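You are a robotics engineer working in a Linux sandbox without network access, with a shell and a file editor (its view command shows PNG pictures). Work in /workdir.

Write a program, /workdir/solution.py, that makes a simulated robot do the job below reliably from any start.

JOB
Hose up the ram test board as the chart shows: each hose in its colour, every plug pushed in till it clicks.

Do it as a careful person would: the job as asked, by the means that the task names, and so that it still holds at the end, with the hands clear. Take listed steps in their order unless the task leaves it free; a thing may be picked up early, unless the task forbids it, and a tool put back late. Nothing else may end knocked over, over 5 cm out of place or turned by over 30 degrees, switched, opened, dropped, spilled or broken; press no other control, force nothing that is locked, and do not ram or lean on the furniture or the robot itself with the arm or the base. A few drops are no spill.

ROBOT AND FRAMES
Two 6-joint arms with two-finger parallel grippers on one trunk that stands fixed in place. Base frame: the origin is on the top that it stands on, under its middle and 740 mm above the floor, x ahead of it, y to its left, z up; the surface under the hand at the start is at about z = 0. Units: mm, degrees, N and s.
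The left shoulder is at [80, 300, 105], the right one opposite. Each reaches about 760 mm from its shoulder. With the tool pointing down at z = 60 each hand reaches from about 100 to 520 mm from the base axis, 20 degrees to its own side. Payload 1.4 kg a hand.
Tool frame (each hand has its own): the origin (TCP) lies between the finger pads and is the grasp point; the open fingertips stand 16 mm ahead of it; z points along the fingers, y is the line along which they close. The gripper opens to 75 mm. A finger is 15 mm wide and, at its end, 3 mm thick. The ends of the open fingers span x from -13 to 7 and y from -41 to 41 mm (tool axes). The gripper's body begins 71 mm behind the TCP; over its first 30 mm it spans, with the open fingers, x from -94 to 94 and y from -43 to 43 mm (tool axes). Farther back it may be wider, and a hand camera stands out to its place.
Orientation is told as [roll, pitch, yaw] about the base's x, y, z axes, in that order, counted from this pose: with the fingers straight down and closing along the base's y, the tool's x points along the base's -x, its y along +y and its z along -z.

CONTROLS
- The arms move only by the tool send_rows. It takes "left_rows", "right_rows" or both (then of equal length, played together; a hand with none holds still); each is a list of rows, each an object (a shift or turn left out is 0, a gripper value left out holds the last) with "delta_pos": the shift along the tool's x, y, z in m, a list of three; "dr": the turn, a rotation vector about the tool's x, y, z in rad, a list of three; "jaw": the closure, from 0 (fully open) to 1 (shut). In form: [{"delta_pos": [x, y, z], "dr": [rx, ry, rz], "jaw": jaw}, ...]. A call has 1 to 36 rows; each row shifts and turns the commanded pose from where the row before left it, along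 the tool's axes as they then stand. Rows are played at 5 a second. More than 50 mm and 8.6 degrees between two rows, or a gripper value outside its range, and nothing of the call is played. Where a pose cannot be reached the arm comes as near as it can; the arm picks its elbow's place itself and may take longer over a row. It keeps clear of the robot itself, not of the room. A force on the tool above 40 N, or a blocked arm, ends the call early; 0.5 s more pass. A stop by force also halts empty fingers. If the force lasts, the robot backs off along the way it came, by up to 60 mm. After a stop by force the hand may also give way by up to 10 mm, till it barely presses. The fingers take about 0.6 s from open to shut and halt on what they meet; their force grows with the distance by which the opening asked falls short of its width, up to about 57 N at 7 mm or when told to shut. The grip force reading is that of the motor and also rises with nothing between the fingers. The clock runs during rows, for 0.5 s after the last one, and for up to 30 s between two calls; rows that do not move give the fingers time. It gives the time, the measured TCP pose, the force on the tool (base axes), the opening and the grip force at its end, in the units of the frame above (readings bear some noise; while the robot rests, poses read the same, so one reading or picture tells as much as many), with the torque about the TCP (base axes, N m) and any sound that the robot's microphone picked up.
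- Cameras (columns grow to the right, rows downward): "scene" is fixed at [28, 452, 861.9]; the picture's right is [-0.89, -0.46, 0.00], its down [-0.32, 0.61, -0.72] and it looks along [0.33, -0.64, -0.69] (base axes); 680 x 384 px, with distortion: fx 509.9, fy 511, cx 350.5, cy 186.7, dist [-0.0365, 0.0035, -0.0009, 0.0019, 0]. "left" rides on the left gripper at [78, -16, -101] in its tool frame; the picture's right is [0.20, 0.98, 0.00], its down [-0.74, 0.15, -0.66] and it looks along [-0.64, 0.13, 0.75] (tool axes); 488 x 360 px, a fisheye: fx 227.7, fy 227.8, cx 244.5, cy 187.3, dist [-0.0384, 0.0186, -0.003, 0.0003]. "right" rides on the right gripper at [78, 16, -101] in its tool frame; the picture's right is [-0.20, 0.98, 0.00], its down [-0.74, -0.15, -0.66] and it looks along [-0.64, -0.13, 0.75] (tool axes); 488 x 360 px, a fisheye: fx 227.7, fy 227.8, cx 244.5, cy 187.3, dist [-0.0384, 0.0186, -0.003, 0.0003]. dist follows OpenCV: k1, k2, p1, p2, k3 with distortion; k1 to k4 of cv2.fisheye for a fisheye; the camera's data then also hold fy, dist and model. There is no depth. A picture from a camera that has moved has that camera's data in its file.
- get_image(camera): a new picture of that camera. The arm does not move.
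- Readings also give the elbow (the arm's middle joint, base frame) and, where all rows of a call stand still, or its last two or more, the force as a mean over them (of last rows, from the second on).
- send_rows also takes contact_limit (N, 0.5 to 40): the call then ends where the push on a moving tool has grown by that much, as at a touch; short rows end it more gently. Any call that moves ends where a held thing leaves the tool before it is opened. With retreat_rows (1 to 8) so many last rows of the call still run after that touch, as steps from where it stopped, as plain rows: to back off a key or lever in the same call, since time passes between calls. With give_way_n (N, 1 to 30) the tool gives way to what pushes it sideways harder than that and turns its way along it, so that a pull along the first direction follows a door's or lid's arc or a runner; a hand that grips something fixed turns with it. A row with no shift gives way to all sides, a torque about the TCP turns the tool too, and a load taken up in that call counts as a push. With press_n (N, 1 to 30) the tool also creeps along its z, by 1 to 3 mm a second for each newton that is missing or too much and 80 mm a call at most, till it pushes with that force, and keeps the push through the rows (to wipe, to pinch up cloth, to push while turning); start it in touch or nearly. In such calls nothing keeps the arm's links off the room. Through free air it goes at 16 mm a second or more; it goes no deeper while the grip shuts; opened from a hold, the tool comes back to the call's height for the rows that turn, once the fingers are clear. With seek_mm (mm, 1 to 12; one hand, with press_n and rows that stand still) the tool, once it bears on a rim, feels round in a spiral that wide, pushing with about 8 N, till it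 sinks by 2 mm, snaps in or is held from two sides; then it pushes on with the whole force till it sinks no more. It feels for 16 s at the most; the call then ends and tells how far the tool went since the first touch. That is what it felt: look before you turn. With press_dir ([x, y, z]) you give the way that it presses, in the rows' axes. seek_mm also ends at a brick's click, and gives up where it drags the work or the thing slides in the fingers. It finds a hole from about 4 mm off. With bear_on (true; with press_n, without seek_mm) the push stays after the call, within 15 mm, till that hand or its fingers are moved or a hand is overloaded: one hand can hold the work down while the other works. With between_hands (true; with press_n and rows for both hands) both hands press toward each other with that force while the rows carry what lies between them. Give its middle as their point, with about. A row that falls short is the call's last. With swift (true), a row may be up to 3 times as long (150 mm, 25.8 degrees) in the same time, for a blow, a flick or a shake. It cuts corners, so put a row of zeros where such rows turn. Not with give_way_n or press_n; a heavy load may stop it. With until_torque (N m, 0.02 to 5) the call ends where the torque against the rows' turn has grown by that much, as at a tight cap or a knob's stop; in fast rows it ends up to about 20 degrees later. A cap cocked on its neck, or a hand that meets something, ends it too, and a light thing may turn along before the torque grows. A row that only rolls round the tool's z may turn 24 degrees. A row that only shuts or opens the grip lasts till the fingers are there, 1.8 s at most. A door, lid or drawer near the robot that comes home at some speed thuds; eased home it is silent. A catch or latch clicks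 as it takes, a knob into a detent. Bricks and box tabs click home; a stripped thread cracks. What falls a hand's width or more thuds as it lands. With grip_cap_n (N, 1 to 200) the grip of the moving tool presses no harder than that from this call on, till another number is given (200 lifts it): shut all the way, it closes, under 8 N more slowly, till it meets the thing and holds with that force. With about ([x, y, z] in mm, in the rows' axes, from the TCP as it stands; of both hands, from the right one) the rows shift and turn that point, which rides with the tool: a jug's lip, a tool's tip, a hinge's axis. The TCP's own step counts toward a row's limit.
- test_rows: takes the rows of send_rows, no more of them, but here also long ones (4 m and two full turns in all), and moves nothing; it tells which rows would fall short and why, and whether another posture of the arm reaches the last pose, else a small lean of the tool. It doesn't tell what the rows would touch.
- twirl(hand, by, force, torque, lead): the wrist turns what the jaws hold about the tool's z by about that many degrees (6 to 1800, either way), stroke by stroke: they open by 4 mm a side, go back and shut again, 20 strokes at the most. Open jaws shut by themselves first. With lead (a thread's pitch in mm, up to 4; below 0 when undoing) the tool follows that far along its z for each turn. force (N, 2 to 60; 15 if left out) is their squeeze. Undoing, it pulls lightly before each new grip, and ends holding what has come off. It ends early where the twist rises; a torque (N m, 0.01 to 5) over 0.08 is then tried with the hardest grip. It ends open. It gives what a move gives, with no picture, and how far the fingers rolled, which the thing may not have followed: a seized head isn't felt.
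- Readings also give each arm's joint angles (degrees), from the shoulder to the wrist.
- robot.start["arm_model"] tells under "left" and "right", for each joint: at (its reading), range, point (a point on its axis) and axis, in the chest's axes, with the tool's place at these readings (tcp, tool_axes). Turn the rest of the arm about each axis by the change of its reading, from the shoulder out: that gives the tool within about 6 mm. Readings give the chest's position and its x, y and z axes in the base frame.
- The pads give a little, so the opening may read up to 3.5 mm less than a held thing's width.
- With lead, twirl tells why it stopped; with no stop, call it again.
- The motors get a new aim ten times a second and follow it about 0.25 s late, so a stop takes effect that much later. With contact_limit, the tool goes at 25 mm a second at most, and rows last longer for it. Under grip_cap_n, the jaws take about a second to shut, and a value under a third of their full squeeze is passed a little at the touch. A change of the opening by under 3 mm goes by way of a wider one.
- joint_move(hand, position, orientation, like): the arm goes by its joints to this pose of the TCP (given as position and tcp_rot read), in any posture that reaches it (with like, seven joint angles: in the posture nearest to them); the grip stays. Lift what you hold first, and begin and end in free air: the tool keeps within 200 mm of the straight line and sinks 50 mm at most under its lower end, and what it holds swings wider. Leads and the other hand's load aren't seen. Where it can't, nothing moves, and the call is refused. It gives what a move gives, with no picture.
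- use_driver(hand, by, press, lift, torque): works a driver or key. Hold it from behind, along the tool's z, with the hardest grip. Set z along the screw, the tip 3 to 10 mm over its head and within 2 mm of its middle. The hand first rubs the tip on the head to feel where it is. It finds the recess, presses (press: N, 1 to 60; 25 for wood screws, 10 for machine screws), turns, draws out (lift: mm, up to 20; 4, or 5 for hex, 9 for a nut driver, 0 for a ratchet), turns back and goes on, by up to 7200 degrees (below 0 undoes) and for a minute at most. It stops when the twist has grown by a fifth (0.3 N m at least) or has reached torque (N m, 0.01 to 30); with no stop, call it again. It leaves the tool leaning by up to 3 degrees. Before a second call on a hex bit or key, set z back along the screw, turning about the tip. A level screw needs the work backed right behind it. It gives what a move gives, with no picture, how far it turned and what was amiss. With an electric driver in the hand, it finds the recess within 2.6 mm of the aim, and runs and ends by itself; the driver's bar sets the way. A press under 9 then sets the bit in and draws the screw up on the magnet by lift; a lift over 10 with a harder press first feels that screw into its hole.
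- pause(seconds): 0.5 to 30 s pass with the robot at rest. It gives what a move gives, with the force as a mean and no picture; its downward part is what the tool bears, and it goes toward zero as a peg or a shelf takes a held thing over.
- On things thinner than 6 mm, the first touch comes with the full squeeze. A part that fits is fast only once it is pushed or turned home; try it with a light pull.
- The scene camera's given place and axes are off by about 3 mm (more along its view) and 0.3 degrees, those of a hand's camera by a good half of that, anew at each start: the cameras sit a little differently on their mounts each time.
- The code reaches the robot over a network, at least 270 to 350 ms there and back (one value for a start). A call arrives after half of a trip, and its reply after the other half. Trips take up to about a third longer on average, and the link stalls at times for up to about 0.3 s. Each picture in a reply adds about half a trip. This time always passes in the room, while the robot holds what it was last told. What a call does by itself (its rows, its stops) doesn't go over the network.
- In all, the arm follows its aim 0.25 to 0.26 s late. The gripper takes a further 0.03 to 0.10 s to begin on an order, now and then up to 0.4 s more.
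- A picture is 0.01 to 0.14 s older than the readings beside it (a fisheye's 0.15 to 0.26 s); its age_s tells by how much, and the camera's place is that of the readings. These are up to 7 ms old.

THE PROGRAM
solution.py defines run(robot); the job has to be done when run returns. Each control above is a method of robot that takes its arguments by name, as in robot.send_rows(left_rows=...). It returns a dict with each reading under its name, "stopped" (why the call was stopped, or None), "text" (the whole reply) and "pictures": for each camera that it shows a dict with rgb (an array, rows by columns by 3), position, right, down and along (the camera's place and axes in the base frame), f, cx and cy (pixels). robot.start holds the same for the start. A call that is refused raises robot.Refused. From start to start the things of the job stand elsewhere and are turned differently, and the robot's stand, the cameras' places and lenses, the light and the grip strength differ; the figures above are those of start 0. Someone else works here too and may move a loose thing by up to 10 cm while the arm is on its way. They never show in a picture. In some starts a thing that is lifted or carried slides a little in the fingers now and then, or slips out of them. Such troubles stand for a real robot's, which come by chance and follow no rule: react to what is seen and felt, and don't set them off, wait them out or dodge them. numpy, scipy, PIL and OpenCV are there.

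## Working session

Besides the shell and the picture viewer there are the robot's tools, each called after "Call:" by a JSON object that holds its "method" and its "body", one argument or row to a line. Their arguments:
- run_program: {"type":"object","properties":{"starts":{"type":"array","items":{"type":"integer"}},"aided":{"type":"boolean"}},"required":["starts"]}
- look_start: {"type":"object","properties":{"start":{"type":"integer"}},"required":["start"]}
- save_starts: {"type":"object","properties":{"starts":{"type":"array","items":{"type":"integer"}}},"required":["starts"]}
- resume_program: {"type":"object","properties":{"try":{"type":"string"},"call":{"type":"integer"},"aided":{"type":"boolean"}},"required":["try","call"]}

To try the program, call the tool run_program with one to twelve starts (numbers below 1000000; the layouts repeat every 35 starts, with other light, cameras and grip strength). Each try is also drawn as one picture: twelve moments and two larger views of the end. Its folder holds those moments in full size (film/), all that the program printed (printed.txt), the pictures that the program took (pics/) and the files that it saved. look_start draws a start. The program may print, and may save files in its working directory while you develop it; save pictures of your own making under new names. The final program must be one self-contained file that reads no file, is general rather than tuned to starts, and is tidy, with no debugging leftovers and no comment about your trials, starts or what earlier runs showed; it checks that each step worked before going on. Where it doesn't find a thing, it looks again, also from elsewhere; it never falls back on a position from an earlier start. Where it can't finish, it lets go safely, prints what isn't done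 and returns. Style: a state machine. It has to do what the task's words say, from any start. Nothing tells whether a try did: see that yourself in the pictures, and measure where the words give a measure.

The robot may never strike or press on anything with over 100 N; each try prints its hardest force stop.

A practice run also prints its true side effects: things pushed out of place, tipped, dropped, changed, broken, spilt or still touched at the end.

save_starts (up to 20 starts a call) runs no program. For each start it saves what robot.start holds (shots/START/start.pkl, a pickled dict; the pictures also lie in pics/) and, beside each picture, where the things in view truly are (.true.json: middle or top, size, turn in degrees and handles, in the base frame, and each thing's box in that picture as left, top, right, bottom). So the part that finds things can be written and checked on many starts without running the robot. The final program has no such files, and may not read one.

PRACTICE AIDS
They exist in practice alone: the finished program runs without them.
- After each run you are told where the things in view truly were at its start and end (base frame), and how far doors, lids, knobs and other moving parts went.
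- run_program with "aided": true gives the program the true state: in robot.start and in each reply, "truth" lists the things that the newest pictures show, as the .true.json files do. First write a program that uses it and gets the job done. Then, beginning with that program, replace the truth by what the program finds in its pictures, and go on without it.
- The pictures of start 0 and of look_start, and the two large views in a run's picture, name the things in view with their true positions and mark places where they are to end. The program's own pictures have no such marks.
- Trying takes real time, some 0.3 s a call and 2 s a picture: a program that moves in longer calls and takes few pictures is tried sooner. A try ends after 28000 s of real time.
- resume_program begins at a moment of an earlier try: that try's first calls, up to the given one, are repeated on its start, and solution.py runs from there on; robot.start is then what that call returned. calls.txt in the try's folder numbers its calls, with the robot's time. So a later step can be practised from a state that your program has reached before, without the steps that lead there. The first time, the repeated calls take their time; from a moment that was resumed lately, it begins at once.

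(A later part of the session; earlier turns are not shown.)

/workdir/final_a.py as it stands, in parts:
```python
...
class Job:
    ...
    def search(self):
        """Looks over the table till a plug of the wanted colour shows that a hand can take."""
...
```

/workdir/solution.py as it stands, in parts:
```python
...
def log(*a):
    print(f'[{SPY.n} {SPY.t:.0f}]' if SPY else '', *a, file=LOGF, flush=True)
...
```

Call:
{"method": "run_program", "body": {
  "starts": [305,306,308,256,257,107,322,343,344,323,315,349],
  "aided": true
}}

```text
start 305: the program ran to its end; ended at 1235 s after 353 calls; force stops 0; side effects: none; picture: runs/025_start305/film.png
truly, at the start (base frame, mm): black air hose middle [344.0, 146.0, 5.0]; black hose plug middle [178.0, 141.0, 7.0], turned -93.0 degrees; black hose plug middle [508.0, 165.0, 7.0], turned -79.0 degrees; blue air hose middle [413.0, 118.0, 4.0]; blue hose plug middle [249.0, 96.0, 8.0], turned -82.0 degrees; orange air hose middle [397.0, -393.0, 5.0]; orange hose plug middle [231.0, -398.0, 7.0], turned -90.0 degrees; orange hose plug middle [562.0, -379.0, 7.0], turned -86.0 degrees; blue air hose middle [307.0, -387.0, 8.0]; blue hose plug middle [142.0, -367.0, 7.0], turned -92.0 degrees; blue hose plug middle [468.0, -425.0, 8.0], turned -107.0 degrees; orange air hose middle [283.0, -511.0, 5.0]; orange hose plug middle [120.0, -481.0, 8.0], turned -101.0 degrees; orange hose plug middle [446.0, -542.0, 8.0], turned -101.0 degrees; new gas diffuser middle [355.0, 505.0, 14.0], turned 90.0 degrees; new contact tip middle [265.0, 505.0, 26.0], turned 90.0 degrees
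truly, at the end (base frame, mm): black air hose middle [285.0, -19.0, 142.0]; black hose plug middle [281.0, -66.0, 56.0], turned -125.0 degrees; black hose plug middle [280.0, 26.0, 56.0], turned -157.0 degrees; blue air hose middle [342.0, -182.0, 139.0]; blue hose plug middle [390.0, -146.0, 56.0], turned -163.0 degrees; blue hose plug middle [280.0, -191.0, 55.0], turned 66.0 degrees; orange air hose middle [336.0, -220.0, 142.0]; orange hose plug middle [390.0, -227.0, 55.0], turned -50.0 degrees; orange hose plug middle [280.0, -233.0, 55.0], turned 178.0 degrees; blue air hose middle [342.0, -97.0, 135.0]; blue hose plug middle [390.0, -93.0, 55.0], turned -46.0 degrees; blue hose plug middle [280.0, -107.0, 55.0], turned -78.0 degrees; orange air hose middle [342.0, -87.0, 135.0]; orange hose plug middle [280.0, -149.0, 55.0], turned -100.0 degrees; orange hose plug middle [390.0, -13.0, 55.0], turned 25.0 degrees; torch leaflet middle [579.0, 645.0, 133.0], turned -90.0 degrees

start 306: the program ran to its end; ended at 1164 s after 339 calls; force stops 0; side effects: none; picture: runs/025_start306/film.png
truly, at the start (base frame, mm): black air hose middle [354.0, 102.0, 5.0]; black hose plug middle [189.0, 81.0, 7.0], turned -84.0 degrees; black hose plug middle [519.0, 117.0, 7.0], turned -84.0 degrees; blue air hose middle [338.0, 168.0, 5.0]; blue hose plug middle [178.0, 124.0, 8.0], turned -74.0 degrees; orange air hose middle [321.0, -418.0, 5.0]; orange hose plug middle [156.0, -424.0, 8.0], turned -88.0 degrees; orange hose plug middle [487.0, -413.0, 8.0], turned -88.0 degrees; blue air hose middle [357.0, -484.0, 5.0]; blue hose plug middle [192.0, -464.0, 8.0], turned -97.0 degrees; blue hose plug middle [521.0, -505.0, 8.0],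 turned -97.0 degrees; orange air hose middle [171.0, -545.0, 5.0]; orange hose plug middle [5.0, -536.0, 8.0], turned -93.0 degrees; orange hose plug middle [336.0, -554.0, 8.0], turned -93.0 degrees; new gas diffuser middle [305.0, 455.0, 14.0], turned 90.0 degrees; new contact tip middle [215.0, 455.0, 26.0], turned 90.0 degrees
truly, at the end (base frame, mm): black air hose middle [237.0, -75.0, 142.0]; black hose plug middle [230.0, -24.0, 56.0], turned 176.0 degrees; black hose plug middle [230.0, -115.0, 55.0], turned 149.0 degrees; blue air hose middle [249.0, -225.0, 90.0]; blue hose plug middle [230.0, -241.0, 56.0], turned -167.0 degrees; blue hose plug middle [338.0, -197.0, 56.0], turned -77.0 degrees; orange air hose middle [286.0, -266.0, 141.0]; orange hose plug middle [340.0, -278.0, 56.0], turned -36.0 degrees; orange hose plug middle [230.0, -283.0, 55.0], turned 124.0 degrees; blue air hose middle [279.0, -149.0, 141.0]; blue hose plug middle [229.0, -157.0, 55.0], turned -101.0 degrees; blue hose plug middle [340.0, -142.0, 56.0], turned 14.0 degrees; orange air hose middle [294.0, -136.0, 134.0]; orange hose plug middle [340.0, -63.0, 55.0], turned -121.0 degrees; orange hose plug middle [230.0, -199.0, 55.0], turned -173.0 degrees; new gas diffuser middle [305.0, 455.0, 14.0], turned 90.0 degrees
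hand_over: the blue plug has moved
hand_over: the blue plug has moved

start 308: the program ran to its end; ended at 1530 s after 445 calls; force stops 5, the hardest at 47 N; side effects: none; picture: runs/025_start308/film.png
truly, at the start (base frame, mm): black air hose middle [175.0, 81.0, 5.0]; black hose plug middle [10.0, 96.0, 7.0], turned -96.0 degrees; black hose plug middle [339.0, 61.0, 7.0], turned -97.0 degrees; blue air hose middle [355.0, 106.0, 5.0]; blue hose plug middle [190.0, 110.0, 8.0], turned -91.0 degrees; blue hose plug middle [521.0, 101.0, 8.0], turned -92.0 degrees; orange air hose middle [157.0, -430.0, 5.0]; orange hose plug middle [-4.0, -469.0, 8.0], turned -77.0 degrees; orange hose plug middle [318.0, -392.0, 8.0], turned -77.0 degrees; blue air hose middle [119.0, -408.0, 8.0]; blue hose plug middle [-38.0, -354.0, 7.0], turned -110.0 degrees; blue hose plug middle [274.0, -466.0, 8.0], turned -112.0 degrees; orange air hose middle [245.0, -514.0, 5.0]; orange hose plug middle [83.0, -549.0, 8.0], turned -78.0 degrees; orange hose plug middle [407.0, -481.0, 8.0], turned -78.0 degrees; hose chart middle [473.0, -176.0, 133.0], turned -90.0 degrees
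truly, at the end (base frame, mm): black air hose middle [175.0, 81.0, 5.0]; black hose plug middle [339.0, 61.0, 7.0], turned -96.0 degrees; blue air hose middle [232.0, -211.0, 137.0]; blue hose plug middle [291.0, -197.0, 55.0], turned 97.0 degrees; blue hose plug middle [180.0, -241.0, 55.0], turned 27.0 degrees; orange air hose middle [157.0, -431.0, 4.0]; orange hose plug middle [-4.0, -469.0, 8.0], turned -77.0 degrees; orange hose plug middle [318.0, -392.0, 8.0], turned -77.0 degrees; blue air hose middle [184.0, 202.0, 9.0]; blue hose plug middle [130.0, 344.0, 7.0], turned -32.0 degrees; blue hose plug middle [188.0, 37.0, 7.0], turned 156.0 degrees; orange air hose middle [229.0, -277.0, 142.0]; orange hose plug middle [290.0, -277.0, 55.0], turned -40.0 degrees; orange hose plug middle [180.0, -283.0, 56.0], turned 149.0 degrees; torch leaflet middle [479.0, 595.0, 133.0], turned -90.0 degrees; hose chart middle [473.0, -176.0, 133.0], turned -90.0 degrees
plug_first: the plug has shifted in the left hand
hand_over: the blue plug has moved
hand_over: a move was cut short
hand_over: a move was cut short
hand_over: a move was cut short
hand_over: a move was cut short
hand_over: a move was cut short
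hand_over: a move was cut short
hand_over: a move was cut short
hand_over: a move was cut short
hand_over: a move was cut short
hand_over: the blue plug has moved
hand_over: the fingers did not shut on the plug alone
hand_over: the fingers did not shut on the plug alone
hand_over: the fingers did not shut on the plug alone
hand_over: the fingers did not shut on the plug alone
hand_over: the fingers did not shut on the plug alone
hand_over: the fingers did not shut on the plug alone
hand_over: the fingers did not shut on the plug alone
hand_over: the fingers did not shut on the plug alone
Not done: the black hose from OUT to P
Not done: the orange hose from NOSE1 to B1
Not done: the blue hose from TAIL1 to A1

start 256: the program ran to its end; ended at 1350 s after 393 calls; force stops 0; side effects: none; picture: runs/025_start256/film.png
truly, at the start (base frame, mm): black air hose middle [316.0, 224.0, 5.0]; black hose plug middle [158.0, 175.0, 7.0], turned -74.0 degrees; black hose plug middle [476.0, 268.0, 7.0], turned -74.0 degrees; blue air hose middle [450.0, 301.0, 5.0]; blue hose plug middle [285.0, 299.0, 8.0], turned -89.0 degrees; blue hose plug middle [616.0, 303.0, 8.0], turned -89.0 degrees; orange air hose middle [498.0, -216.0, 5.0]; orange hose plug middle [333.0, -223.0, 8.0], turned -88.0 degrees; orange hose plug middle [664.0, -210.0, 8.0], turned -88.0 degrees; blue air hose middle [335.0, -238.0, 5.0]; blue hose plug middle [169.0, -235.0, 8.0], turned -91.0 degrees; blue hose plug middle [500.0, -241.0, 8.0], turned -91.0 degrees; orange air hose middle [522.0, -305.0, 5.0]; orange hose plug middle [356.0, -310.0, 8.0], turned -88.0 degrees; orange hose plug middle [688.0, -301.0, 8.0], turned -89.0 degrees; hose chart middle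 [629.0, 35.0, 133.0], turned -90.0 degrees
truly, at the end (base frame, mm): black air hose middle [345.0, 135.0, 140.0]; black hose plug middle [329.0, 176.0, 56.0], turned -123.0 degrees; black hose plug middle [330.0, 85.0, 55.0], turned 127.0 degrees; blue air hose middle [395.0, -15.0, 141.0]; blue hose plug middle [330.0, -40.0, 56.0], turned -74.0 degrees; blue hose plug middle [440.0, 2.0, 56.0], turned 106.0 degrees; orange air hose middle [380.0, 71.0, 135.0]; orange hose plug middle [330.0, 2.0, 55.0], turned 174.0 degrees; orange hose plug middle [440.0, 136.0, 55.0], turned 129.0 degrees; blue air hose middle [393.0, 55.0, 141.0]; blue hose plug middle [329.0, 43.0, 56.0], turned -84.0 degrees; blue hose plug middle [441.0, 57.0, 55.0], turned -87.0 degrees; orange air hose middle [381.0, -77.0, 143.0]; orange hose plug middle [440.0, -78.0, 56.0], turned -5.0 degrees; orange hose plug middle [330.0, -83.0, 55.0], turned -135.0 degrees; new gas diffuser middle [405.0, 655.0, 14.0], turned 90.0 degrees

start 257: the program ran to its end; ended at 1364 s after 389 calls; force stops 0; side effects: none; picture: runs/025_start257/film.png
truly, at the start (base frame, mm): black air hose middle [327.0, 249.0, 5.0]; black hose plug middle [176.0, 181.0, 7.0], turned -65.0 degrees; black hose plug middle [484.0, 303.0, 7.0], turned -73.0 degrees; blue air hose middle [392.0, 346.0, 5.0]; blue hose plug middle [229.0, 317.0, 8.0], turned -80.0 degrees; blue hose plug middle [556.0, 375.0, 8.0], turned -80.0 degrees; orange air hose middle [322.0, -178.0, 7.0]; orange hose plug middle [163.0, -130.0, 7.0], turned 74.0 degrees; orange hose plug middle [479.0, -230.0, 7.0], turned 70.0 degrees; blue air hose middle [306.0, -200.0, 4.0]; blue hose plug middle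 [471.0, -187.0, 8.0], turned -86.0 degrees; orange air hose middle [403.0, -313.0, 5.0]; orange hose plug middle [238.0, -328.0, 8.0], turned -85.0 degrees; orange hose plug middle [568.0, -299.0, 8.0], turned -85.0 degrees; hose chart middle [610.0, 28.0, 133.0], turned -91.0 degrees; new gas diffuser middle [405.0, 655.0, 14.0], turned 90.0 degrees
truly, at the end (base frame, mm): black air hose middle [346.0, 129.0, 140.0]; black hose plug middle [330.0, 175.0, 55.0], turned -101.0 degrees; black hose plug middle [330.0, 84.0, 55.0], turned 115.0 degrees; blue air hose middle [397.0, 33.0, 135.0]; blue hose plug middle [440.0, 58.0, 55.0], turned -165.0 degrees; blue hose plug middle [329.0, 43.0, 55.0], turned 84.0 degrees; orange air hose middle [385.0, 63.0, 134.0]; orange hose plug middle [330.0, 1.0, 56.0], turned 110.0 degrees; orange hose plug middle [440.0, 137.0, 56.0], turned -176.0 degrees; blue air hose middle [382.0, -21.0, 141.0]; blue hose plug middle [328.0, -42.0, 56.0], turned -71.0 degrees; blue hose plug middle [440.0, 4.0, 56.0], turned -4.0 degrees; orange air hose middle [386.0, -74.0, 142.0]; orange hose plug middle [441.0, -77.0, 56.0], turned 2.0 degrees; orange hose plug middle [330.0, -83.0, 55.0], turned -141.0 degrees; new contact tip middle [315.0, 655.0, 26.0], turned 90.0 degrees

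start 107: the program ran to its end; ended at 2119 s after 665 calls; force stops 0; side effects: none; picture: runs/025_start107/film.png
truly, at the start (base frame, mm): black air hose middle [489.0, 289.0, 5.0]; black hose plug middle [324.0, 271.0, 7.0], turned -85.0 degrees; black hose plug middle [654.0, 302.0, 7.0], turned -85.0 degrees; blue air hose middle [345.0, 356.0, 5.0]; blue hose plug middle [180.0, 371.0, 8.0], turned -95.0 degrees; blue hose plug middle [510.0, 341.0, 8.0], turned -95.0 degrees; orange air hose middle [333.0, -158.0, 7.0]; orange hose plug middle [167.0, -159.0, 7.0], turned -95.0 degrees; orange hose plug middle [497.0, -140.0, 15.0], turned -78.0 degrees; blue air hose middle [441.0, -263.0, 4.0]; blue hose plug middle [276.0, -274.0, 8.0], turned -87.0 degrees; blue hose plug middle [606.0, -246.0, 8.0], turned -83.0 degrees; orange air hose middle [478.0, -340.0, 5.0]; orange hose plug middle [312.0, -346.0, 8.0], turned -88.0 degrees; orange hose plug middle [643.0, -335.0, 8.0], turned -88.0 degrees; hose chart middle [609.0, 23.0, 133.0], turned -90.0 degrees
truly, at the end (base frame, mm): black air hose middle [508.0, 268.0, 6.0]; black hose plug middle [353.0, 211.0, 15.0], turned -73.0 degrees; black hose plug middle [667.0, 315.0, 7.0], turned -75.0 degrees; blue air hose middle [394.0, 33.0, 137.0]; blue hose plug middle [330.0, 43.0, 55.0], turned -162.0 degrees; blue hose plug middle [440.0, 57.0, 55.0], turned 48.0 degrees; orange air hose middle [390.0, -72.0, 141.0]; orange hose plug middle [440.0, -77.0, 56.0], turned 25.0 degrees; orange hose plug middle [330.0, -83.0, 55.0], turned 100.0 degrees; blue air hose middle [390.0, -27.0, 140.0]; blue hose plug middle [330.0, -41.0, 55.0], turned -71.0 degrees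; orange air hose middle [390.0, 64.0, 132.0]; orange hose plug middle [329.0, 1.0, 56.0], turned -85.0 degrees; orange hose plug middle [440.0, 137.0, 55.0], turned 60.0 degrees; new gas diffuser middle [405.0, 655.0, 14.0], turned 90.0 degrees
pick: the plug has slipped from the left hand
search: no black plug is to be seen within reach
search: no black plug is to be seen within reach
search: no black plug is to be seen within reach
search: no black plug is to be seen within reach
pick: the black plug is not where it was expected
search: no black plug is to be seen within reach
search: no black plug is to be seen within reach
search: no black plug is to be seen within reach
search: no black plug is to be seen within reach
search: no black plug is to be seen within reach
search: no black plug is to be seen within reach
search: no black plug is to be seen within reach
search: no black plug is to be seen within reach
search: no black plug is to be seen within reach
search: no black plug is to be seen within reach
search: no black plug is to be seen within reach
search: no black plug is to be seen within reach
search: no black plug is to be seen within reach
search: no black plug is to be seen within reach
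Not done: the black hose from OUT to P

start 322: the program ran to its end; ended at 2503 s after 716 calls; force stops 0; side effects: hose black b is still touched; hose black is still touched; picture: runs/025_start322/film.png
truly, at the start (base frame, mm): black air hose middle [304.0, 123.0, 6.0]; black hose plug middle [138.0, 114.0, 7.0], turned -90.0 degrees; black hose plug middle [469.0, 136.0, 7.0], turned -83.0 degrees; blue air hose middle [240.0, 112.0, 4.0]; blue hose plug middle [84.0, 58.0, 8.0], turned -71.0 degrees; blue hose plug middle [397.0, 167.0, 8.0], turned -71.0 degrees; orange air hose middle [113.0, -298.0, 5.0]; orange hose plug middle [-48.0, -262.0, 8.0], turned -103.0 degrees; orange hose plug middle [275.0, -335.0, 8.0], turned -103.0 degrees; blue air hose middle [268.0, -391.0, 4.0]; blue hose plug middle [431.0, -361.0, 8.0], turned -80.0 degrees; orange air hose middle [141.0, -398.0, 5.0]; orange hose plug middle [-24.0, -410.0, 8.0], turned -86.0 degrees; orange hose plug middle [307.0, -395.0, 9.0], turned -92.0 degrees; hose chart middle [481.0, -115.0, 133.0], turned -90.0 degrees; new gas diffuser middle [255.0, 505.0, 14.0], turned 90.0 degrees
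truly, at the end (base frame, mm): black air hose middle [310.0, 111.0, 270.0]; black hose plug middle [285.0, 124.0, 114.0], turned 79.0 degrees; black hose plug middle [411.0, 115.0, 353.0], turned 95.0 degrees; blue air hose middle [245.0, -205.0, 124.0]; blue hose plug middle [180.0, -192.0, 56.0], turned -134.0 degrees; blue hose plug middle [290.0, -147.0, 56.0], turned -43.0 degrees; orange air hose middle [244.0, -107.0, 105.0]; orange hose plug middle [180.0, -148.0, 56.0], turned 141.0 degrees; orange hose plug middle [290.0, -14.0, 56.0], turned -142.0 degrees; blue air hose middle [221.0, -138.0, 104.0]; blue hose plug middle [179.0, -107.0, 56.0], turned 42.0 degrees; blue hose plug middle [289.0, -94.0, 56.0], turned 108.0 degrees; orange air hose middle [241.0, -232.0, 143.0]; orange hose plug middle [180.0, -233.0, 55.0], turned 0.0 degrees; orange hose plug middle [290.0, -227.0, 56.0], turned -147.0 degrees; hose chart middle [481.0, -115.0, 133.0], turned -90.0 degrees
plug_second: the plug does not go into B1
plug_second: the plug does not go into B1
pick: the black plug is not where it was expected

start 343: the program ran to its end; ended at 2507 s after 702 calls; force stops 0; side effects: none; picture: runs/025_start343/film.png
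truly, at the start (base frame, mm): black air hose middle [175.0, 81.0, 5.0]; black hose plug middle [10.0, 96.0, 7.0], turned -96.0 degrees; black hose plug middle [339.0, 61.0, 7.0], turned -97.0 degrees; blue air hose middle [355.0, 106.0, 5.0]; blue hose plug middle [190.0, 110.0, 8.0], turned -91.0 degrees; blue hose plug middle [521.0, 101.0, 8.0], turned -92.0 degrees; orange air hose middle [157.0, -430.0, 5.0]; orange hose plug middle [-4.0, -469.0, 8.0], turned -77.0 degrees; orange hose plug middle [318.0, -392.0, 8.0], turned -77.0 degrees; blue air hose middle [119.0, -408.0, 8.0]; blue hose plug middle [-38.0, -354.0, 7.0], turned -110.0 degrees; blue hose plug middle [274.0, -466.0, 8.0], turned -112.0 degrees; orange air hose middle [245.0, -514.0, 5.0]; orange hose plug middle [83.0, -549.0, 8.0], turned -78.0 degrees; orange hose plug middle [407.0, -481.0, 8.0], turned -78.0 degrees; hose chart middle [473.0, -176.0, 133.0], turned -90.0 degrees
truly, at the end (base frame, mm): black air hose middle [185.0, -69.0, 143.0]; black hose plug middle [180.0, -25.0, 55.0], turned -156.0 degrees; black hose plug middle [180.0, -115.0, 55.0], turned 101.0 degrees; blue air hose middle [237.0, -236.0, 139.0]; blue hose plug middle [290.0, -198.0, 56.0], turned 99.0 degrees; blue hose plug middle [179.0, -241.0, 56.0], turned -60.0 degrees; orange air hose middle [248.0, -152.0, 122.0]; orange hose plug middle [290.0, -64.0, 56.0], turned 70.0 degrees; orange hose plug middle [179.0, -198.0, 56.0], turned 79.0 degrees; blue air hose middle [217.0, -188.0, 101.0]; blue hose plug middle [180.0, -156.0, 56.0], turned 29.0 degrees; blue hose plug middle [289.0, -144.0, 56.0], turned 103.0 degrees; orange air hose middle [229.0, -277.0, 142.0]; orange hose plug middle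 [290.0, -277.0, 55.0], turned -36.0 degrees; orange hose plug middle [179.0, -283.0, 55.0], turned 127.0 degrees; new gas diffuser middle [255.0, 455.0, 14.0], turned 90.0 degrees
plug_first: the plug has shifted in the left hand
plug_second: the plug does not go into B1
plug_second: the plug does not go into B1
plug_second: the plug does not go into B1

start 344: the program ran to its end; ended at 1894 s after 533 calls; force stops 0; side effects: none; picture: runs/025_start344/film.png
truly, at the start (base frame, mm): black air hose middle [135.0, 249.0, 5.0]; black hose plug middle [-26.0, 288.0, 7.0], turned -105.0 degrees; black hose plug middle [295.0, 204.0, 8.0], turned -108.0 degrees; blue air hose middle [282.0, 221.0, 5.0]; blue hose plug middle [119.0, 190.0, 8.0], turned -79.0 degrees; blue hose plug middle [445.0, 252.0, 8.0], turned -79.0 degrees; orange air hose middle [149.0, -211.0, 5.0]; orange hose plug middle [-10.0, -166.0, 8.0], turned -106.0 degrees; orange hose plug middle [309.0, -256.0, 8.0], turned -106.0 degrees; blue air hose middle [308.0, -346.0, 5.0]; blue hose plug middle [153.0, -288.0, 8.0], turned -110.0 degrees; blue hose plug middle [463.0, -404.0, 8.0], turned -111.0 degrees; orange air hose middle [170.0, -369.0, 5.0]; orange hose plug middle [4.0, -378.0, 8.0], turned -87.0 degrees; orange hose plug middle [335.0, -362.0, 8.0], turned -88.0 degrees; hose chart middle [479.0, -15.0, 133.0], turned -90.0 degrees
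truly, at the end (base frame, mm): black air hose middle [190.0, 80.0, 143.0]; black hose plug middle [179.0, 34.0, 56.0], turned -127.0 degrees; black hose plug middle [180.0, 125.0, 55.0], turned 117.0 degrees; blue air hose middle [230.0, -60.0, 140.0]; blue hose plug middle [290.0, -46.0, 56.0], turned 103.0 degrees; blue hose plug middle [179.0, -92.0, 56.0], turned -160.0 degrees; orange air hose middle [232.0, -150.0, 138.0]; orange hose plug middle [180.0, -132.0, 56.0], turned -154.0 degrees; orange hose plug middle [290.0, -128.0, 56.0], turned -121.0 degrees; blue air hose middle [230.0, 15.0, 136.0]; blue hose plug middle [290.0, 8.0, 56.0], turned -47.0 degrees; blue hose plug middle [180.0, -7.0, 55.0], turned 6.0 degrees; orange air hose middle [234.0, 23.0, 135.0]; orange hose plug middle [289.0, 88.0, 56.0], turned -131.0 degrees; orange hose plug middle [180.0, -49.0, 56.0], turned 86.0 degrees; torch leaflet middle [479.0, 745.0, 133.0], turned -90.0 degrees
find_board: the board is not in sight
pick: the black plug has moved
search: no black plug is to be seen within reach
pick: a move was cut short
pick: a move was cut short
hand_over: the black plug is not where it was expected

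start 323: the program ran to its end; ended at 1453 s after 405 calls; force stops 0; side effects: none; picture: runs/025_start323/film.png
truly, at the start (base frame, mm): black air hose middle [221.0, 64.0, 5.0]; black hose plug middle [55.0, 67.0, 7.0], turned -92.0 degrees; black hose plug middle [387.0, 55.0, 7.0], turned -93.0 degrees; blue air hose middle [149.0, 141.0, 5.0]; blue hose plug middle [-14.0, 168.0, 8.0], turned -99.0 degrees; blue hose plug middle [313.0, 115.0, 8.0], turned -99.0 degrees; orange air hose middle [389.0, -426.0, 5.0]; orange hose plug middle [224.0, -413.0, 8.0], turned -95.0 degrees; blue air hose middle [178.0, -412.0, 5.0]; blue hose plug middle [14.0, -437.0, 8.0], turned -81.0 degrees; blue hose plug middle [342.0, -386.0, 8.0], turned -81.0 degrees; orange air hose middle [219.0, -488.0, 5.0]; orange hose plug middle [54.0, -492.0, 8.0], turned -89.0 degrees; orange hose plug middle [385.0, -485.0, 8.0], turned -89.0 degrees; new gas diffuser middle [305.0, 455.0, 14.0], turned 90.0 degrees; new contact tip middle [215.0, 455.0, 26.0], turned 90.0 degrees
truly, at the end (base frame, mm): black air hose middle [235.0, -56.0, 140.0]; black hose plug middle [230.0, -115.0, 55.0], turned -61.0 degrees; black hose plug middle [230.0, -25.0, 55.0], turned 60.0 degrees; blue air hose middle [276.0, -245.0, 130.0]; blue hose plug middle [339.0, -197.0, 56.0], turned 77.0 degrees; blue hose plug middle [230.0, -241.0, 55.0], turned -30.0 degrees; orange air hose middle [282.0, -285.0, 142.0]; orange hose plug middle [340.0, -277.0, 55.0], turned -42.0 degrees; orange hose plug middle [230.0, -283.0, 55.0], turned -146.0 degrees; blue air hose middle [290.0, -116.0, 103.0]; blue hose plug middle [340.0, -143.0, 55.0], turned -144.0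 degrees; blue hose plug middle [230.0, -157.0, 55.0], turned -153.0 degrees; orange air hose middle [304.0, -155.0, 116.0]; orange hose plug middle [340.0, -64.0, 56.0], turned -120.0 degrees; orange hose plug middle [230.0, -199.0, 56.0], turned -52.0 degrees; new contact tip middle [215.0, 455.0, 26.0], turned 90.0 degrees
hand_over: the fingers did not shut on the plug alone

start 315: the program ran to its end; ended at 1239 s after 365 calls; force stops 0; side effects: none; picture: runs/025_start315/film.png
truly, at the start (base frame, mm): black air hose middle [341.0, -47.0, 5.0]; black hose plug middle [176.0, -68.0, 7.0], turned -84.0 degrees; black hose plug middle [506.0, -32.0, 7.0], turned -84.0 degrees; blue air hose middle [393.0, 16.0, 5.0]; blue hose plug middle [230.0, -14.0, 8.0], turned -80.0 degrees; blue hose plug middle [556.0, 46.0, 8.0], turned -80.0 degrees; orange air hose middle [331.0, -490.0, 5.0]; orange hose plug middle [168.0, -461.0, 8.0], turned -100.0 degrees; orange hose plug middle [494.0, -520.0, 8.0], turned -100.0 degrees; blue air hose middle [337.0, -574.0, 5.0]; blue hose plug middle [172.0, -585.0, 8.0], turned -87.0 degrees; blue hose plug middle [503.0, -563.0, 8.0], turned -86.0 degrees; orange air hose middle [271.0, -620.0, 5.0]; orange hose plug middle [109.0, -584.0, 8.0], turned -103.0 degrees; orange hose plug middle [433.0, -655.0, 8.0], turned -102.0 degrees; new gas diffuser middle [405.0, 355.0, 14.0], turned 90.0 degrees
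truly, at the end (base frame, mm): black air hose middle [344.0, -159.0, 139.0]; black hose plug middle [330.0, -215.0, 55.0], turned -73.0 degrees; black hose plug middle [331.0, -125.0, 56.0], turned 56.0 degrees; blue air hose middle [394.0, -345.0, 131.0]; blue hose plug middle [329.0, -341.0, 56.0], turned -152.0 degrees; blue hose plug middle [440.0, -298.0, 55.0], turned 70.0 degrees; orange air hose middle [382.0, -231.0, 135.0]; orange hose plug middle [330.0, -299.0, 56.0], turned -121.0 degrees; orange hose plug middle [440.0, -163.0, 55.0], turned 63.0 degrees; blue air hose middle [393.0, -260.0, 140.0]; blue hose plug middle [330.0, -257.0, 55.0], turned -126.0 degrees; blue hose plug middle [440.0, -243.0, 55.0], turned 72.0 degrees; orange air hose middle [380.0, -380.0, 143.0]; orange hose plug middle [441.0, -377.0, 56.0], turned -39.0 degrees; orange hose plug middle [329.0, -383.0, 56.0], turned 169.0 degrees; new gas diffuser middle [405.0, 355.0, 14.0], turned 90.0 degrees

start 349: the program ran to its end; ended at 1795 s after 508 calls; force stops 0; side effects: none; picture: runs/025_start349/film.png
truly, at the start (base frame, mm): black air hose middle [197.0, 128.0, 5.0]; black hose plug middle [32.0, 123.0, 7.0], turned -89.0 degrees; black hose plug middle [363.0, 128.0, 7.0], turned -90.0 degrees; blue air hose middle [285.0, 210.0, 5.0]; blue hose plug middle [120.0, 200.0, 8.0], turned -86.0 degrees; blue hose plug middle [451.0, 221.0, 8.0], turned -86.0 degrees; orange air hose middle [140.0, -320.0, 5.0]; orange hose plug middle [305.0, -339.0, 8.0], turned -97.0 degrees; blue air hose middle [181.0, -425.0, 5.0]; blue hose plug middle [16.0, -418.0, 8.0], turned -93.0 degrees; blue hose plug middle [347.0, -433.0, 8.0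], turned -93.0 degrees; orange air hose middle [183.0, -501.0, 5.0]; orange hose plug middle [19.0, -481.0, 8.0], turned -97.0 degrees; orange hose plug middle [348.0, -522.0, 8.0], turned -97.0 degrees; hose chart middle [452.0, -121.0, 133.0], turned -88.0 degrees; new gas diffuser middle [255.0, 505.0, 14.0], turned 90.0 degrees
truly, at the end (base frame, mm): black air hose middle [211.0, -34.0, 127.0]; black hose plug middle [180.0, 25.0, 55.0], turned -171.0 degrees; black hose plug middle [180.0, -65.0, 55.0], turned -40.0 degrees; blue air hose middle [237.0, -183.0, 139.0]; blue hose plug middle [290.0, -147.0, 56.0], turned -164.0 degrees; blue hose plug middle [180.0, -191.0, 55.0], turned -61.0 degrees; orange air hose middle [242.0, -87.0, 136.0]; orange hose plug middle [181.0, -148.0, 56.0], turned 31.0 degrees; orange hose plug middle [290.0, -14.0, 56.0], turned 161.0 degrees; blue air hose middle [223.0, -97.0, 134.0]; blue hose plug middle [291.0, -93.0, 56.0], turned -21.0 degrees; blue hose plug middle [179.0, -107.0, 56.0], turned -176.0 degrees; orange air hose middle [230.0, -227.0, 143.0]; orange hose plug middle [290.0, -227.0, 55.0], turned -25.0 degrees; orange hose plug middle [180.0, -233.0, 55.0], turned 135.0 degrees; new gas diffuser middle [255.0, 505.0, 14.0], turned 90.0 degrees
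hand_over: the fingers did not shut on the plug alone
hand_over: the fingers did not shut on the plug alone
hand_over: the black plug is not where it was expected
plug_second: a move was cut short
```

```bash
cd /workdir && cp final_a.py solution.py && python3 - <<'E'
import re,glob,numpy as np
rows=[]
for f in sorted(glob.glob('runs/025_*/log.txt')):
    for l in open(f):
        m=re.search(r'NUT plug_first (\w+) ([\d.]+) ([\d.]+)',l)
        if m: rows.append((float(m.group(2))-float(m.group(3)),float(m.group(2)),float(m.group(3)),f[14:-8],l.strip()))
a=np.array([r[:3] for r in rows]); print(len(a),[np.percentile(a[:,i],[0,2,10,50,90,98,100]).round(1) for i in range(3)])
for r in sorted(rows,key=lambda r:-abs(r[0]))[:12]: print(r[3],r[4][:150])
E
grep -n -E "STATE|SETBACK|NUT plug|CUT|call |found|take|closure|approach|held|exact" runs/025_start308/log.txt | awk -F'[][ ]' '$2>=150' | cut -c1-230 | sed -n 1,75p
```

```text
124 [array([-2.9, -1.5, -0.5,  0. ,  1.1,  3. ,  5.4]), array([17.8, 19.1, 20.5, 22.2, 23.5, 23.9, 24.5]), array([18.1, 18.7, 20.2, 21.7, 22.9, 23.7, 24.6])]
308 [125 409]   NUT plug_first left 23.5 18.1 slant 61 truth [-2.9 -2.8  2.6] tilt 4 mine 1
343 [129 430]   NUT plug_first left 24.3 20.2 slant 61 truth [-2.1  1.8  3.9] tilt 4 mine 1
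256 [211 710]   NUT plug_first left 23.5 20.5 slant 61 truth [-4.8 -0.6  2.2] tilt 20 mine 19
308 [164 570]   NUT plug_first left 21.5 18.6 slant 55 truth [ 2.  -2.3  1.5] tilt 1 mine 1
323 [71 235]   NUT plug_first right 18.6 21.5 slant 60 truth [-2.1  1.8  2. ] tilt 4 mine 1
257 [355 1242]   NUT plug_first right 23.2 21.1 slant 64 truth [-3.9 -0.3  2.1] tilt 4 mine 0
257 [171 573]   NUT plug_first left 23.5 21.7 slant 61 truth [-3.7 -1.   2.4] tilt 3 mine 1
256 [299 1019]   NUT plug_first right 24.4 22.9 slant 61 truth [1.4 1.5 4.5] tilt 6 mine 1
256 [357 1227]   NUT plug_first left 23.2 21.7 slant 64 truth [-4.  -2.1  0.7] tilt 35 mine 32
257 [172 573]   NUT plug_first right 17.8 19.3 slant 61 truth [ 2.5  1.8 -0.3] tilt 8 mine 8
306 [71 232]   NUT plug_first right 21.2 22.7 slant 61 truth [0.7 1.1 4. ] tilt 4 mine 1
306 [121 399]   NUT plug_first right 23.1 24.6 slant 58 truth [-3.4  1.   3.1] tilt 1 mine 1
70:[154 538]   found [241.9 127.3 154.2] off [-35.4 -20.5  43. ] hd 121 tilt 34 scores [0.79, 0.8] truth blue  [-0.9  1.7  0.8] tilt 34 yaw -152.0
71:[154 538]   held [213.   24.7 288.2] x_z -0.25 rise 75 drift [-41.   12.1  47.4]
72:[154 538]   approach cost 4.8 clear 2 bulge 61 slant 55 tight 0.24
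73:[156 545]   exact [ 1.2 -0.6 -2.3] 3.6 [0.84, 0.63, 0.55, 0.55]
75:[162 562]   take left op 13.2 hd -18 slant 55 at [-6.6  0.   6.7] tipz 144.5 crowd 0.26
77:[162 562] STATE plug_first ('blue', 'TAIL2', 'A2') ['left', 'right'] 
79:[164 570]   NUT plug_first left 21.5 18.6 slant 55 truth [ 2.  -2.3  1.5] tilt 1 mine 1
80:[165 570]   NUT plug_first right 22.5 22.2 slant 58 truth [-4.7  2.9  2.7] tilt 39 mine 36
84:[175 602] STATE plug_second ('blue', 'TAIL2', 'A2') ['right'] TAIL2
88:[189 651] STATE retake ('blue', 'TAIL2', 'A2') [] TAIL2
90:[194 671]   found [ 179.2 -115.    58.8] off [-1.1  0.   2.8] hd -166 tilt 6 scores [0.98, 0.92] truth blue  [-1.2  0.   1.2] tilt 5 yaw 37.0
91:[194 671]   approach cost 2.3 clear 17 bulge 44 slant 61 tight 0.47
92:[196 678]   exact [-0.1 -0.1 -0.1] 0.0 [0.98, 0.92, 0.94, 0.94]
93:[200 687]   NUT retake left 22.5  slant 61 truth [ 0.3 -0.4  1.8] tilt 7 mine 6
94:[200 687]   take left op 13.5 hd -61 slant 61 at [-4.1  0.   7.8] tipz 52.6 crowd 0.52
95:[201 691] STATE plug_second ('blue', 'TAIL2', 'A2') ['left'] TAIL2
100:[223 754] STATE pick ('blue', 'TAIL1', 'A1') [] 
102:[227 768]   found [ 274.9 -465.9    5.9] off [ 0.4 -0.2 -1.6] hd 159 tilt 88 scores [0.96, 0.98] truth blue  [-0.9 -0.1  2.1] tilt 88 yaw -112.0
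103:[229 772]   exact [-0.1 -0.1 -1.5] 1.7 [0.96, 0.97, 0.99, 0.99]
104:[229 772]   exact [-0.5  0.6  0. ] 0.3 [0.99]
106:[235 788]   take right op 12.2 hd -20 slant -88 at [-4.4  0.  10.3] tipz 1.3 crowd 0.69
107:[237 796] STATE hand_over ('blue', 'TAIL1', 'A1') ['right'] 
108:[238 802]    call send_rows stopped in row 16 (right hand): the arm was blocked; the commanded pose is now the measure {}
109:[238 802]    CUT right [ -5. -32.  83.  91. 114. -10.] tcp [ 195. -387.  324.] slack -3; crowd 1.63 hose 0.80 cramp 1.63 path [[16.0, -42.0, 96.0, 76.0, 146.0, -17.0], [13.0, -41.0, 94.0, 73.0, 143.0, -16.0], [5.0, -38.0, 86.0
110:[238 802]   SETBACK hand_over a move was cut short line [1652, 1144, 2090, 1014] ['travel', 'play', 'play']
111:[238 802] STATE hand_over ('blue', 'TAIL1', 'A1') ['right'] 
112:[239 802]    REFUSED joint_move it found no way there; nothing moved
114:[240 807]    call send_rows stopped in row 14 (right hand): the arm was blocked; the commanded pose is now the measure {}
115:[240 807]    CUT right [ -2. -25.  82.  90. 107. -12.] tcp [ 232. -365.  310.] slack -2; crowd 1.54 hose 0.98 cramp 1.54 path [[-5.0, -32.0, 83.0, 91.0, 114.0, -10.0], [-5.0, -31.0, 82.0, 86.0, 113.0, -11.0], [-4.0, -29.0, 79.
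116:[240 807]   SETBACK hand_over a move was cut short line [1652, 1144, 2090, 1014] ['travel', 'play', 'play']
117:[240 807] STATE hand_over ('blue', 'TAIL1', 'A1') ['right'] 
119:[242 812]    call send_rows stopped in row 14 (right hand): the force on the tool passed its limit at 40 N (the readin {}
120:[242 812]    CUT right [ -3. -17.  78.  91. 109.  10.] tcp [ 263. -358.  300.] slack -3; crowd 1.66 hose 0.98 cramp 1.66 path [[-2.0, -25.0, 82.0, 90.0, 107.0, -12.0], [-2.0, -24.0, 78.0, 87.0, 107.0, -6.0], [-1.0, -19.0, 69.0
121:[242 812]   SETBACK hand_over a move was cut short line [1652, 1144, 2090, 1014] ['travel', 'play', 'play']
122:[242 812] STATE hand_over ('blue', 'TAIL1', 'A1') ['right'] 
123:[243 812]    REFUSED joint_move it found no way there; nothing moved
125:[244 817]    call send_rows stopped in row 15 (right hand): the force on the tool passed its limit at 40 N (the readin {}
126:[244 817]    CUT right [-10. -19.  77.  91. 101.  -3.] tcp [ 252. -368.  308.] slack -3; crowd 1.67 hose 0.98 cramp 1.67 path [[-3.0, -17.0, 78.0, 91.0, 109.0, 10.0], [-3.0, -17.0, 77.0, 87.0, 107.0, 8.0], [-5.0, -19.0, 73.0, 
127:[244 817]   SETBACK hand_over a move was cut short line [1652, 1144, 2090, 1014] ['travel', 'play', 'play']
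128:[244 817] STATE hand_over ('blue', 'TAIL1', 'A1') ['right'] 
129:[245 817]    REFUSED joint_move it found no way there; nothing moved
131:[246 822]    call send_rows stopped in row 17 (right hand): the arm was blocked; the commanded pose is now the measure {}
132:[246 822]    CUT right [-20. -19.  76.  91.  99.   9.] tcp [ 244. -386.  309.] slack -3; crowd 1.65 hose 0.98 cramp 1.65 path [[-10.0, -19.0, 77.0, 91.0, 101.0, -3.0], [-11.0, -19.0, 76.0, 88.0, 100.0, -2.0], [-14.0, -19.0, 75
133:[246 822]   SETBACK hand_over a move was cut short line [1652, 1144, 2090, 1014] ['travel', 'play', 'play']
134:[246 822] STATE hand_over ('blue', 'TAIL1', 'A1') ['right'] 
135:[247 822]    REFUSED joint_move it found no way there; nothing moved
137:[248 828]    call send_rows stopped in row 16 (right hand): the force on the tool passed its limit at 47 N (the readin {}
138:[248 828]    CUT right [ -6. -24.  78.  91. 109. -13.] tcp [ 227. -384.  324.] slack -3; crowd 1.69 hose 0.77 cramp 1.69 path [[-20.0, -19.0, 76.0, 91.0, 99.0, 9.0], [-17.0, -20.0, 75.0, 87.0, 101.0, 4.0], [-9.0, -23.0, 70.0, 
139:[248 828]   SETBACK hand_over a move was cut short line [1652, 1144, 2090, 1014] ['travel', 'play', 'play']
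140:[248 828] STATE hand_over ('blue', 'TAIL1', 'A1') ['right'] 
141:[249 828]    REFUSED joint_move it found no way there; nothing moved
143:[251 836]    call send_rows stopped in row 11 (right hand): the force on the tool passed its limit at 40 N (the readin {}
144:[251 836]    CUT right [ -2. -22.  78.  91. 114.  11.] tcp [ 243. -367.  317.] slack -3; crowd 1.69 hose 0.98 cramp 1.69 path [[-10.0, -21.0, 78.0, 73.0, 115.0, -2.0], [-8.0, -22.0, 76.0, 71.0, 116.0, 2.0], [-3.0, -23.0, 71.0,
145:[251 836]   SETBACK hand_over a move was cut short line [1652, 1144, 2090, 1014] ['travel', 'play', 'play']
146:[251 836] STATE hand_over ('blue', 'TAIL1', 'A1') ['right'] 
147:[252 836]    REFUSED joint_move it found no way there; nothing moved
149:[253 841]    call send_rows stopped in row 16 (right hand): the arm was blocked; the commanded pose is now the measure {}
150:[253 841]    CUT right [  8. -33.  85.  90. 119.  11.] tcp [ 211. -357.  319.] slack -2; crowd 1.55 hose 0.98 cramp 1.55 path [[-2.0, -22.0, 78.0, 91.0, 114.0, 11.0], [-1.0, -23.0, 78.0, 87.0, 115.0, 11.0], [2.0, -27.0, 79.0, 
151:[253 841]   SETBACK hand_over a move was cut short line [1652, 1144, 2090, 1014] ['travel', 'play', 'play']
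152:[253 841] STATE hand_over ('blue', 'TAIL1', 'A1') ['right'] 
154:[256 849]    call send_rows stopped in row 5 (right hand): the force on the tool passed its limit at 40 N (the reading {}
155:[256 849]    CUT right [  8. -26.  83.  92. 129.  23.] tcp [ 232. -369.  319.] slack -4; crowd 1.71 hose 0.98 cramp 1.71 path [[10.0, -27.0, 74.0, 63.0, 151.0, 23.0], [12.0, -26.0, 73.0, 62.0, 144.0, 26.0], [17.0, -23.0, 72.0,
156:[256 849]   SETBACK hand_over a move was cut short line [1652, 1144, 2090, 1014] ['travel', 'play', 'play']
157:[256 849] STATE hand_over ('blue', 'TAIL1', 'A1') ['right'] 
158:[257 849]    REFUSED joint_move it found no way there; nothing moved
162:[265 882]   found [357.7 113.3  70.6] off [-12.6   8.9  -2.7] hd -67 tilt 3 scores [0.8, 0.73] truth blue  [-0.7  1.7  4.4] tilt 4 yaw -73.0
163:[265 882]   held [419.3 -23.4 340.6] x_z -0.57 rise 2 drift [13.6  9.3 -3.4]
164:[265 882]   approach cost 0.2 clear 17 bulge 14 slant 61 tight 0.00
165:[267 887]   exact [-1.9  0.2  1.9] 4.5 [0.71, 0.78, 0.88, 0.88]
167:[273 903]   take left op 14.7 hd -12 slant 61 at [-5.4  0.   6.5] tipz 64.9 crowd 0.74
169:[273 903] STATE let_go ('blue', 'TAIL1', 'A1') ['left', 'right'] 
171:[277 919] STATE hand_over ('blue', 'TAIL1', 'A1') ['left'] 
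173:[285 952]   found [283.8 108.3  97.8] off [ 0.1 33.5 -0.8] hd -136 tilt 5 scores [0.87, 0.83] truth blue  [-0.8 -3.3  3.2] tilt 4 yaw -50.0
174:[285 952]   held [137.1  54.3 329. ] x_z -0.31 rise 25 drift [ 4.7 34.4 -0.7]
175:[285 952]   approach cost 1.5 clear 6 bulge 15 slant 55 tight 0.00
```

```bash
cd /workdir && grep -n -A14 "STATE pick ('black" runs/025_start107/log.txt | cut -c1-220 | head -40; echo; grep -E "PORT B1|STATE (plug_second|unplug|retake).*B1|SETBACK|PLAN.*B1" -A0 runs/025_start343/log.txt | grep -v '^--' | cut -c1-260 | head -40
```

```text
100:[226 767] STATE pick ('black', 'OUT', 'P') [] 
101-[226 767]   inspect left [323.7 270.2   7.5] hd 7
102-[231 783]   found [323.1 269.5   7.3] off [-0.5 -0.8 -0.2] hd 7 tilt 96 scores [0.86, 0.75] truth black [ 0.9  1.5 -0.3] tilt 92 yaw -85.0
103-[233 790]   exact [-0.7  0.5 -0.8] 6.2 [0.86, 0.74, 0.83, 0.83]
104-[233 790]   exact [ 0.1  0.5 -0. ] 1.1 [0.83]
105-[239 807]   NUT pick left 21.5  slant 64 truth [0.5 0.5 0.9] tilt 92 mine 90
106-[239 807]   take left op 14.6 hd 6 slant 64 at [-5.   0.  11.6] tipz 0.0 crowd 0.75
107-[241 814]    call send_rows stopped in row 12 (left hand): the held thing left the tool; the commanded pose is now the {}
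108-[241 814]   SETBACK pick the plug has slipped from the left hand line [1563, 1589, 1144, 2090, 1012, 988] ['hoist', 'travel', 'play', 'play', 'check_grips']
109-[242 815]    sync left [0.1 0.  0.  0.  0.  0.1] 1.2
110-[246 824]    sync right [0. 0. 0. 0. 0. 0.] 1.1
111-[260 855]   SETBACK search no black plug is to be seen within reach line [1475] []
112-[260 855] PLAN ['NOSE1', 'OUT'] ['right B1 hd -5 c 2.7', 'left NOSE1 hd -85 c 0.1']
113-[262 862] STATE pick ('orange', 'NOSE1', 'B1') [] 
114-[262 862]   inspect right [ 313.2 -346.3    7.5] hd 2
--
147:[385 1251] STATE pick ('black', 'OUT', 'P') [] 
148-[386 1256]   inspect right [ 116.2 -345.6    7.5] hd -59
149-[394 1284]   lost; truth [([353, 211, 15], -73, 97)]
150-[394 1284]   SETBACK pick the black plug is not where it was expected line [1554, 2003, 1512] ['inspect', 'inspect']
151-[396 1288]   SETBACK search no black plug is to be seen within reach line [1475] []
152-[396 1288] PLAN ['OUT'] ['right P hd -10 c 2.7', 'left OUT hd -75 c 0.0']
153-[416 1350]   SETBACK search no black plug is to be seen within reach line [1475] []
154-[416 1350] PLAN ['OUT'] ['right P hd -10 c 2.7', 'left OUT hd -75 c 0.0']
155-[435 1404]   SETBACK search no black plug is to be seen within reach line [1475] []
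156-[435 1404] PLAN ['OUT'] ['right P hd -10 c 2.7', 'left OUT hd -75 c 0.0']
157-[454 1466]   SETBACK search no black plug is to be seen within reach line [1475] []
158-[454 1466] PLAN ['OUT'] ['right P hd -10 c 2.7', 'left OUT hd -75 c 0.0']
159-[473 1548]   SETBACK search no black plug is to be seen within reach line [1475] []
160-[473 1548] PLAN ['OUT'] ['right P hd -10 c 2.7', 'left OUT hd -75 c 0.0']
161-[489 1591]   SETBACK search no black plug is to be seen within reach line [1475] []

[129 430]   SETBACK plug_first the plug has shifted in the left hand line [1782] []
[280 961] PLAN ['NOSE1', 'OUT'] ['right NOSE1 hd 10 c 3.7', 'left B1 hd -25 c 4.4']
[318 1100] PLAN ['NOSE1', 'OUT'] ['right NOSE1 hd 10 c 3.7', 'left B1 hd -25 c 4.4']
[351 1229] STATE plug_second ('orange', 'NOSE1', 'B1') ['left'] NOSE1
[360 1262]   SETBACK plug_second the plug does not go into B1 line [1795, 1745] ['push_in']
[360 1262] STATE unplug ('orange', 'NOSE1', 'B1') ['left'] NOSE1
[374 1311] PLAN ['NOSE1', 'OUT'] ['right NOSE1 hd 10 c 3.7', 'left B1 hd -25 c 4.4']
[378 1329] PLAN ['NOSE1', 'OUT'] ['right NOSE1 hd 10 c 3.7', 'left B1 hd -25 c 4.4']
[407 1429] STATE plug_second ('orange', 'NOSE1', 'B1') ['left'] NOSE1
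[416 1465]   SETBACK plug_second the plug does not go into B1 line [1795, 1745] ['push_in']
[416 1465] STATE unplug ('orange', 'NOSE1', 'B1') ['left'] NOSE1
[431 1515] PLAN ['NOSE1', 'OUT'] ['right NOSE1 hd 10 c 3.7', 'left B1 hd -25 c 4.4']
[436 1537] PLAN ['NOSE1', 'OUT'] ['right NOSE1 hd 10 c 3.7', 'left B1 hd -25 c 4.4']
[471 1667] STATE plug_second ('orange', 'NOSE1', 'B1') ['left'] NOSE1
[480 1700]   PORT B1 left hd -40 slant 61 hover [ 5.5 -1.4 19.9] lean [-3.4  2.7] op 13.1  truth [2.6 2.3 0.1] z 84.0 tilt 4 | hard 6@5 soft -11@36 left [ 89.  24. 106.  -0. 132.  29.] tcp [ 164. -191.   66.] slack 46; crowd 0.90 hose 0.00 cramp -1.16
[490 1734]   PORT B1 left hd -40 slant 61 hover [ 7.6 -0.8 12.4] lean [-6.6  1.4] op 13.1  truth [1.5 0.7 0.8] z 77.0 tilt 7 | hard 7@8 soft -8@36 left [ 90.  24. 109. -10. 134.  26.] tcp [ 168. -196.   69.] slack 44; crowd 0.90 hose 0.00 cramp -1.02
[500 1769]   PORT B1 left hd -39 slant 61 hover [-2.8  2.4  8.2] lean [3.5 0. ] op 13.1  truth [ 2.2  2.1 -0.1] z 72.0 tilt 3 | hard 13@5 soft -13@36 left [ 88.  25. 100.  10. 129.  31.] tcp [ 164. -196.   76.] slack 49; crowd 0.90 hose 0.05 cramp -1.71
[519 1830]   PORT B1 left hd -38 slant 61 hover [2.3 3.9 8.3] lean [-0.5 -0.6] op 13.1  truth [ 2.4  2.6 -0.3] z 72.0 tilt 1 | soft -9@36 left [ 89.  25. 102.   3. 132.  29.] tcp [ 164. -200.   76.] slack 46; crowd 0.90 hose 0.11 cramp -1.61
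[530 1873]   PORT B1 left hd -39 slant 61 hover [10.2  2.8 11.9] lean [-8.5  0.7] op 13.1  truth [2.3 1.9 0.3] z 76.0 tilt 9 | hard 7@8 soft -6@36 left [ 90.  25. 110. -13. 135.  24.] tcp [ 168. -199.   70.] slack 43; crowd 0.90 hose 0.03 cramp -0.88
[541 1916]   PORT B1 left hd -38 slant 61 hover [-5.6  5.9  8.5] lean [8.  1.2] op 13.1  truth [ 1.8  1.9 -1.3] z 71.0 tilt 8 | soft -7@36 left [ 89.  27.  94.  16. 128.  34.] tcp [ 157. -201.   78.] slack 50; crowd 1.34 hose 0.17 cramp -1.59
[549 1948]   SETBACK plug_second the plug does not go into B1 line [1795, 1745] ['push_in']
[549 1948] STATE unplug ('orange', 'NOSE1', 'B1') ['left'] NOSE1
[563 2002] PLAN ['NOSE1', 'OUT'] ['right NOSE1 hd 10 c 3.7', 'left B1 hd -25 c 5.6']
[568 2028] PLAN ['NOSE1', 'OUT'] ['right NOSE1 hd 10 c 3.7', 'left B1 hd -25 c 5.6']
[603 2156] STATE plug_second ('orange', 'NOSE1', 'B1') ['left'] NOSE1
[612 2188]   PORT B1 left hd -39 slant 61 hover [ 2.5  0.4 10. ] lean [-1.1  0.4] op 12.9  truth [3.3 1.4 2. ] z 76.0 tilt 2 | hard 8@5 soft -15@36 left [ 88.  24. 104.   2. 131.  29.] tcp [ 169. -194.   73.] slack 47; crowd 0.91 hose 0.01 cramp -1.67
[622 2222]   PORT B1 left hd -40 slant 61 hover [ 6.5 -1.4 10.9] lean [-6.4  1.2] op 12.9  truth [2.5 1.4 2.2] z 77.0 tilt 7 | hard 5@8 soft -12@36 left [ 89.  24. 110.  -9. 134.  25.] tcp [ 172. -193.   71.] slack 44; crowd 0.90 hose 0.00 cramp -1.27
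[632 2257]   PORT B1 left hd -39 slant 61 hover [-3.2  0.9  7.6] lean [3.4 0.1] op 12.9  truth [ 3.  -0.   2.5] z 74.0 tilt 2 | hard 10@5 soft -17@36 left [ 88.  25. 100.  10. 128.  31.] tcp [ 168. -193.   76.] slack 50; crowd 0.91 hose 0.02 cramp -1.93
```

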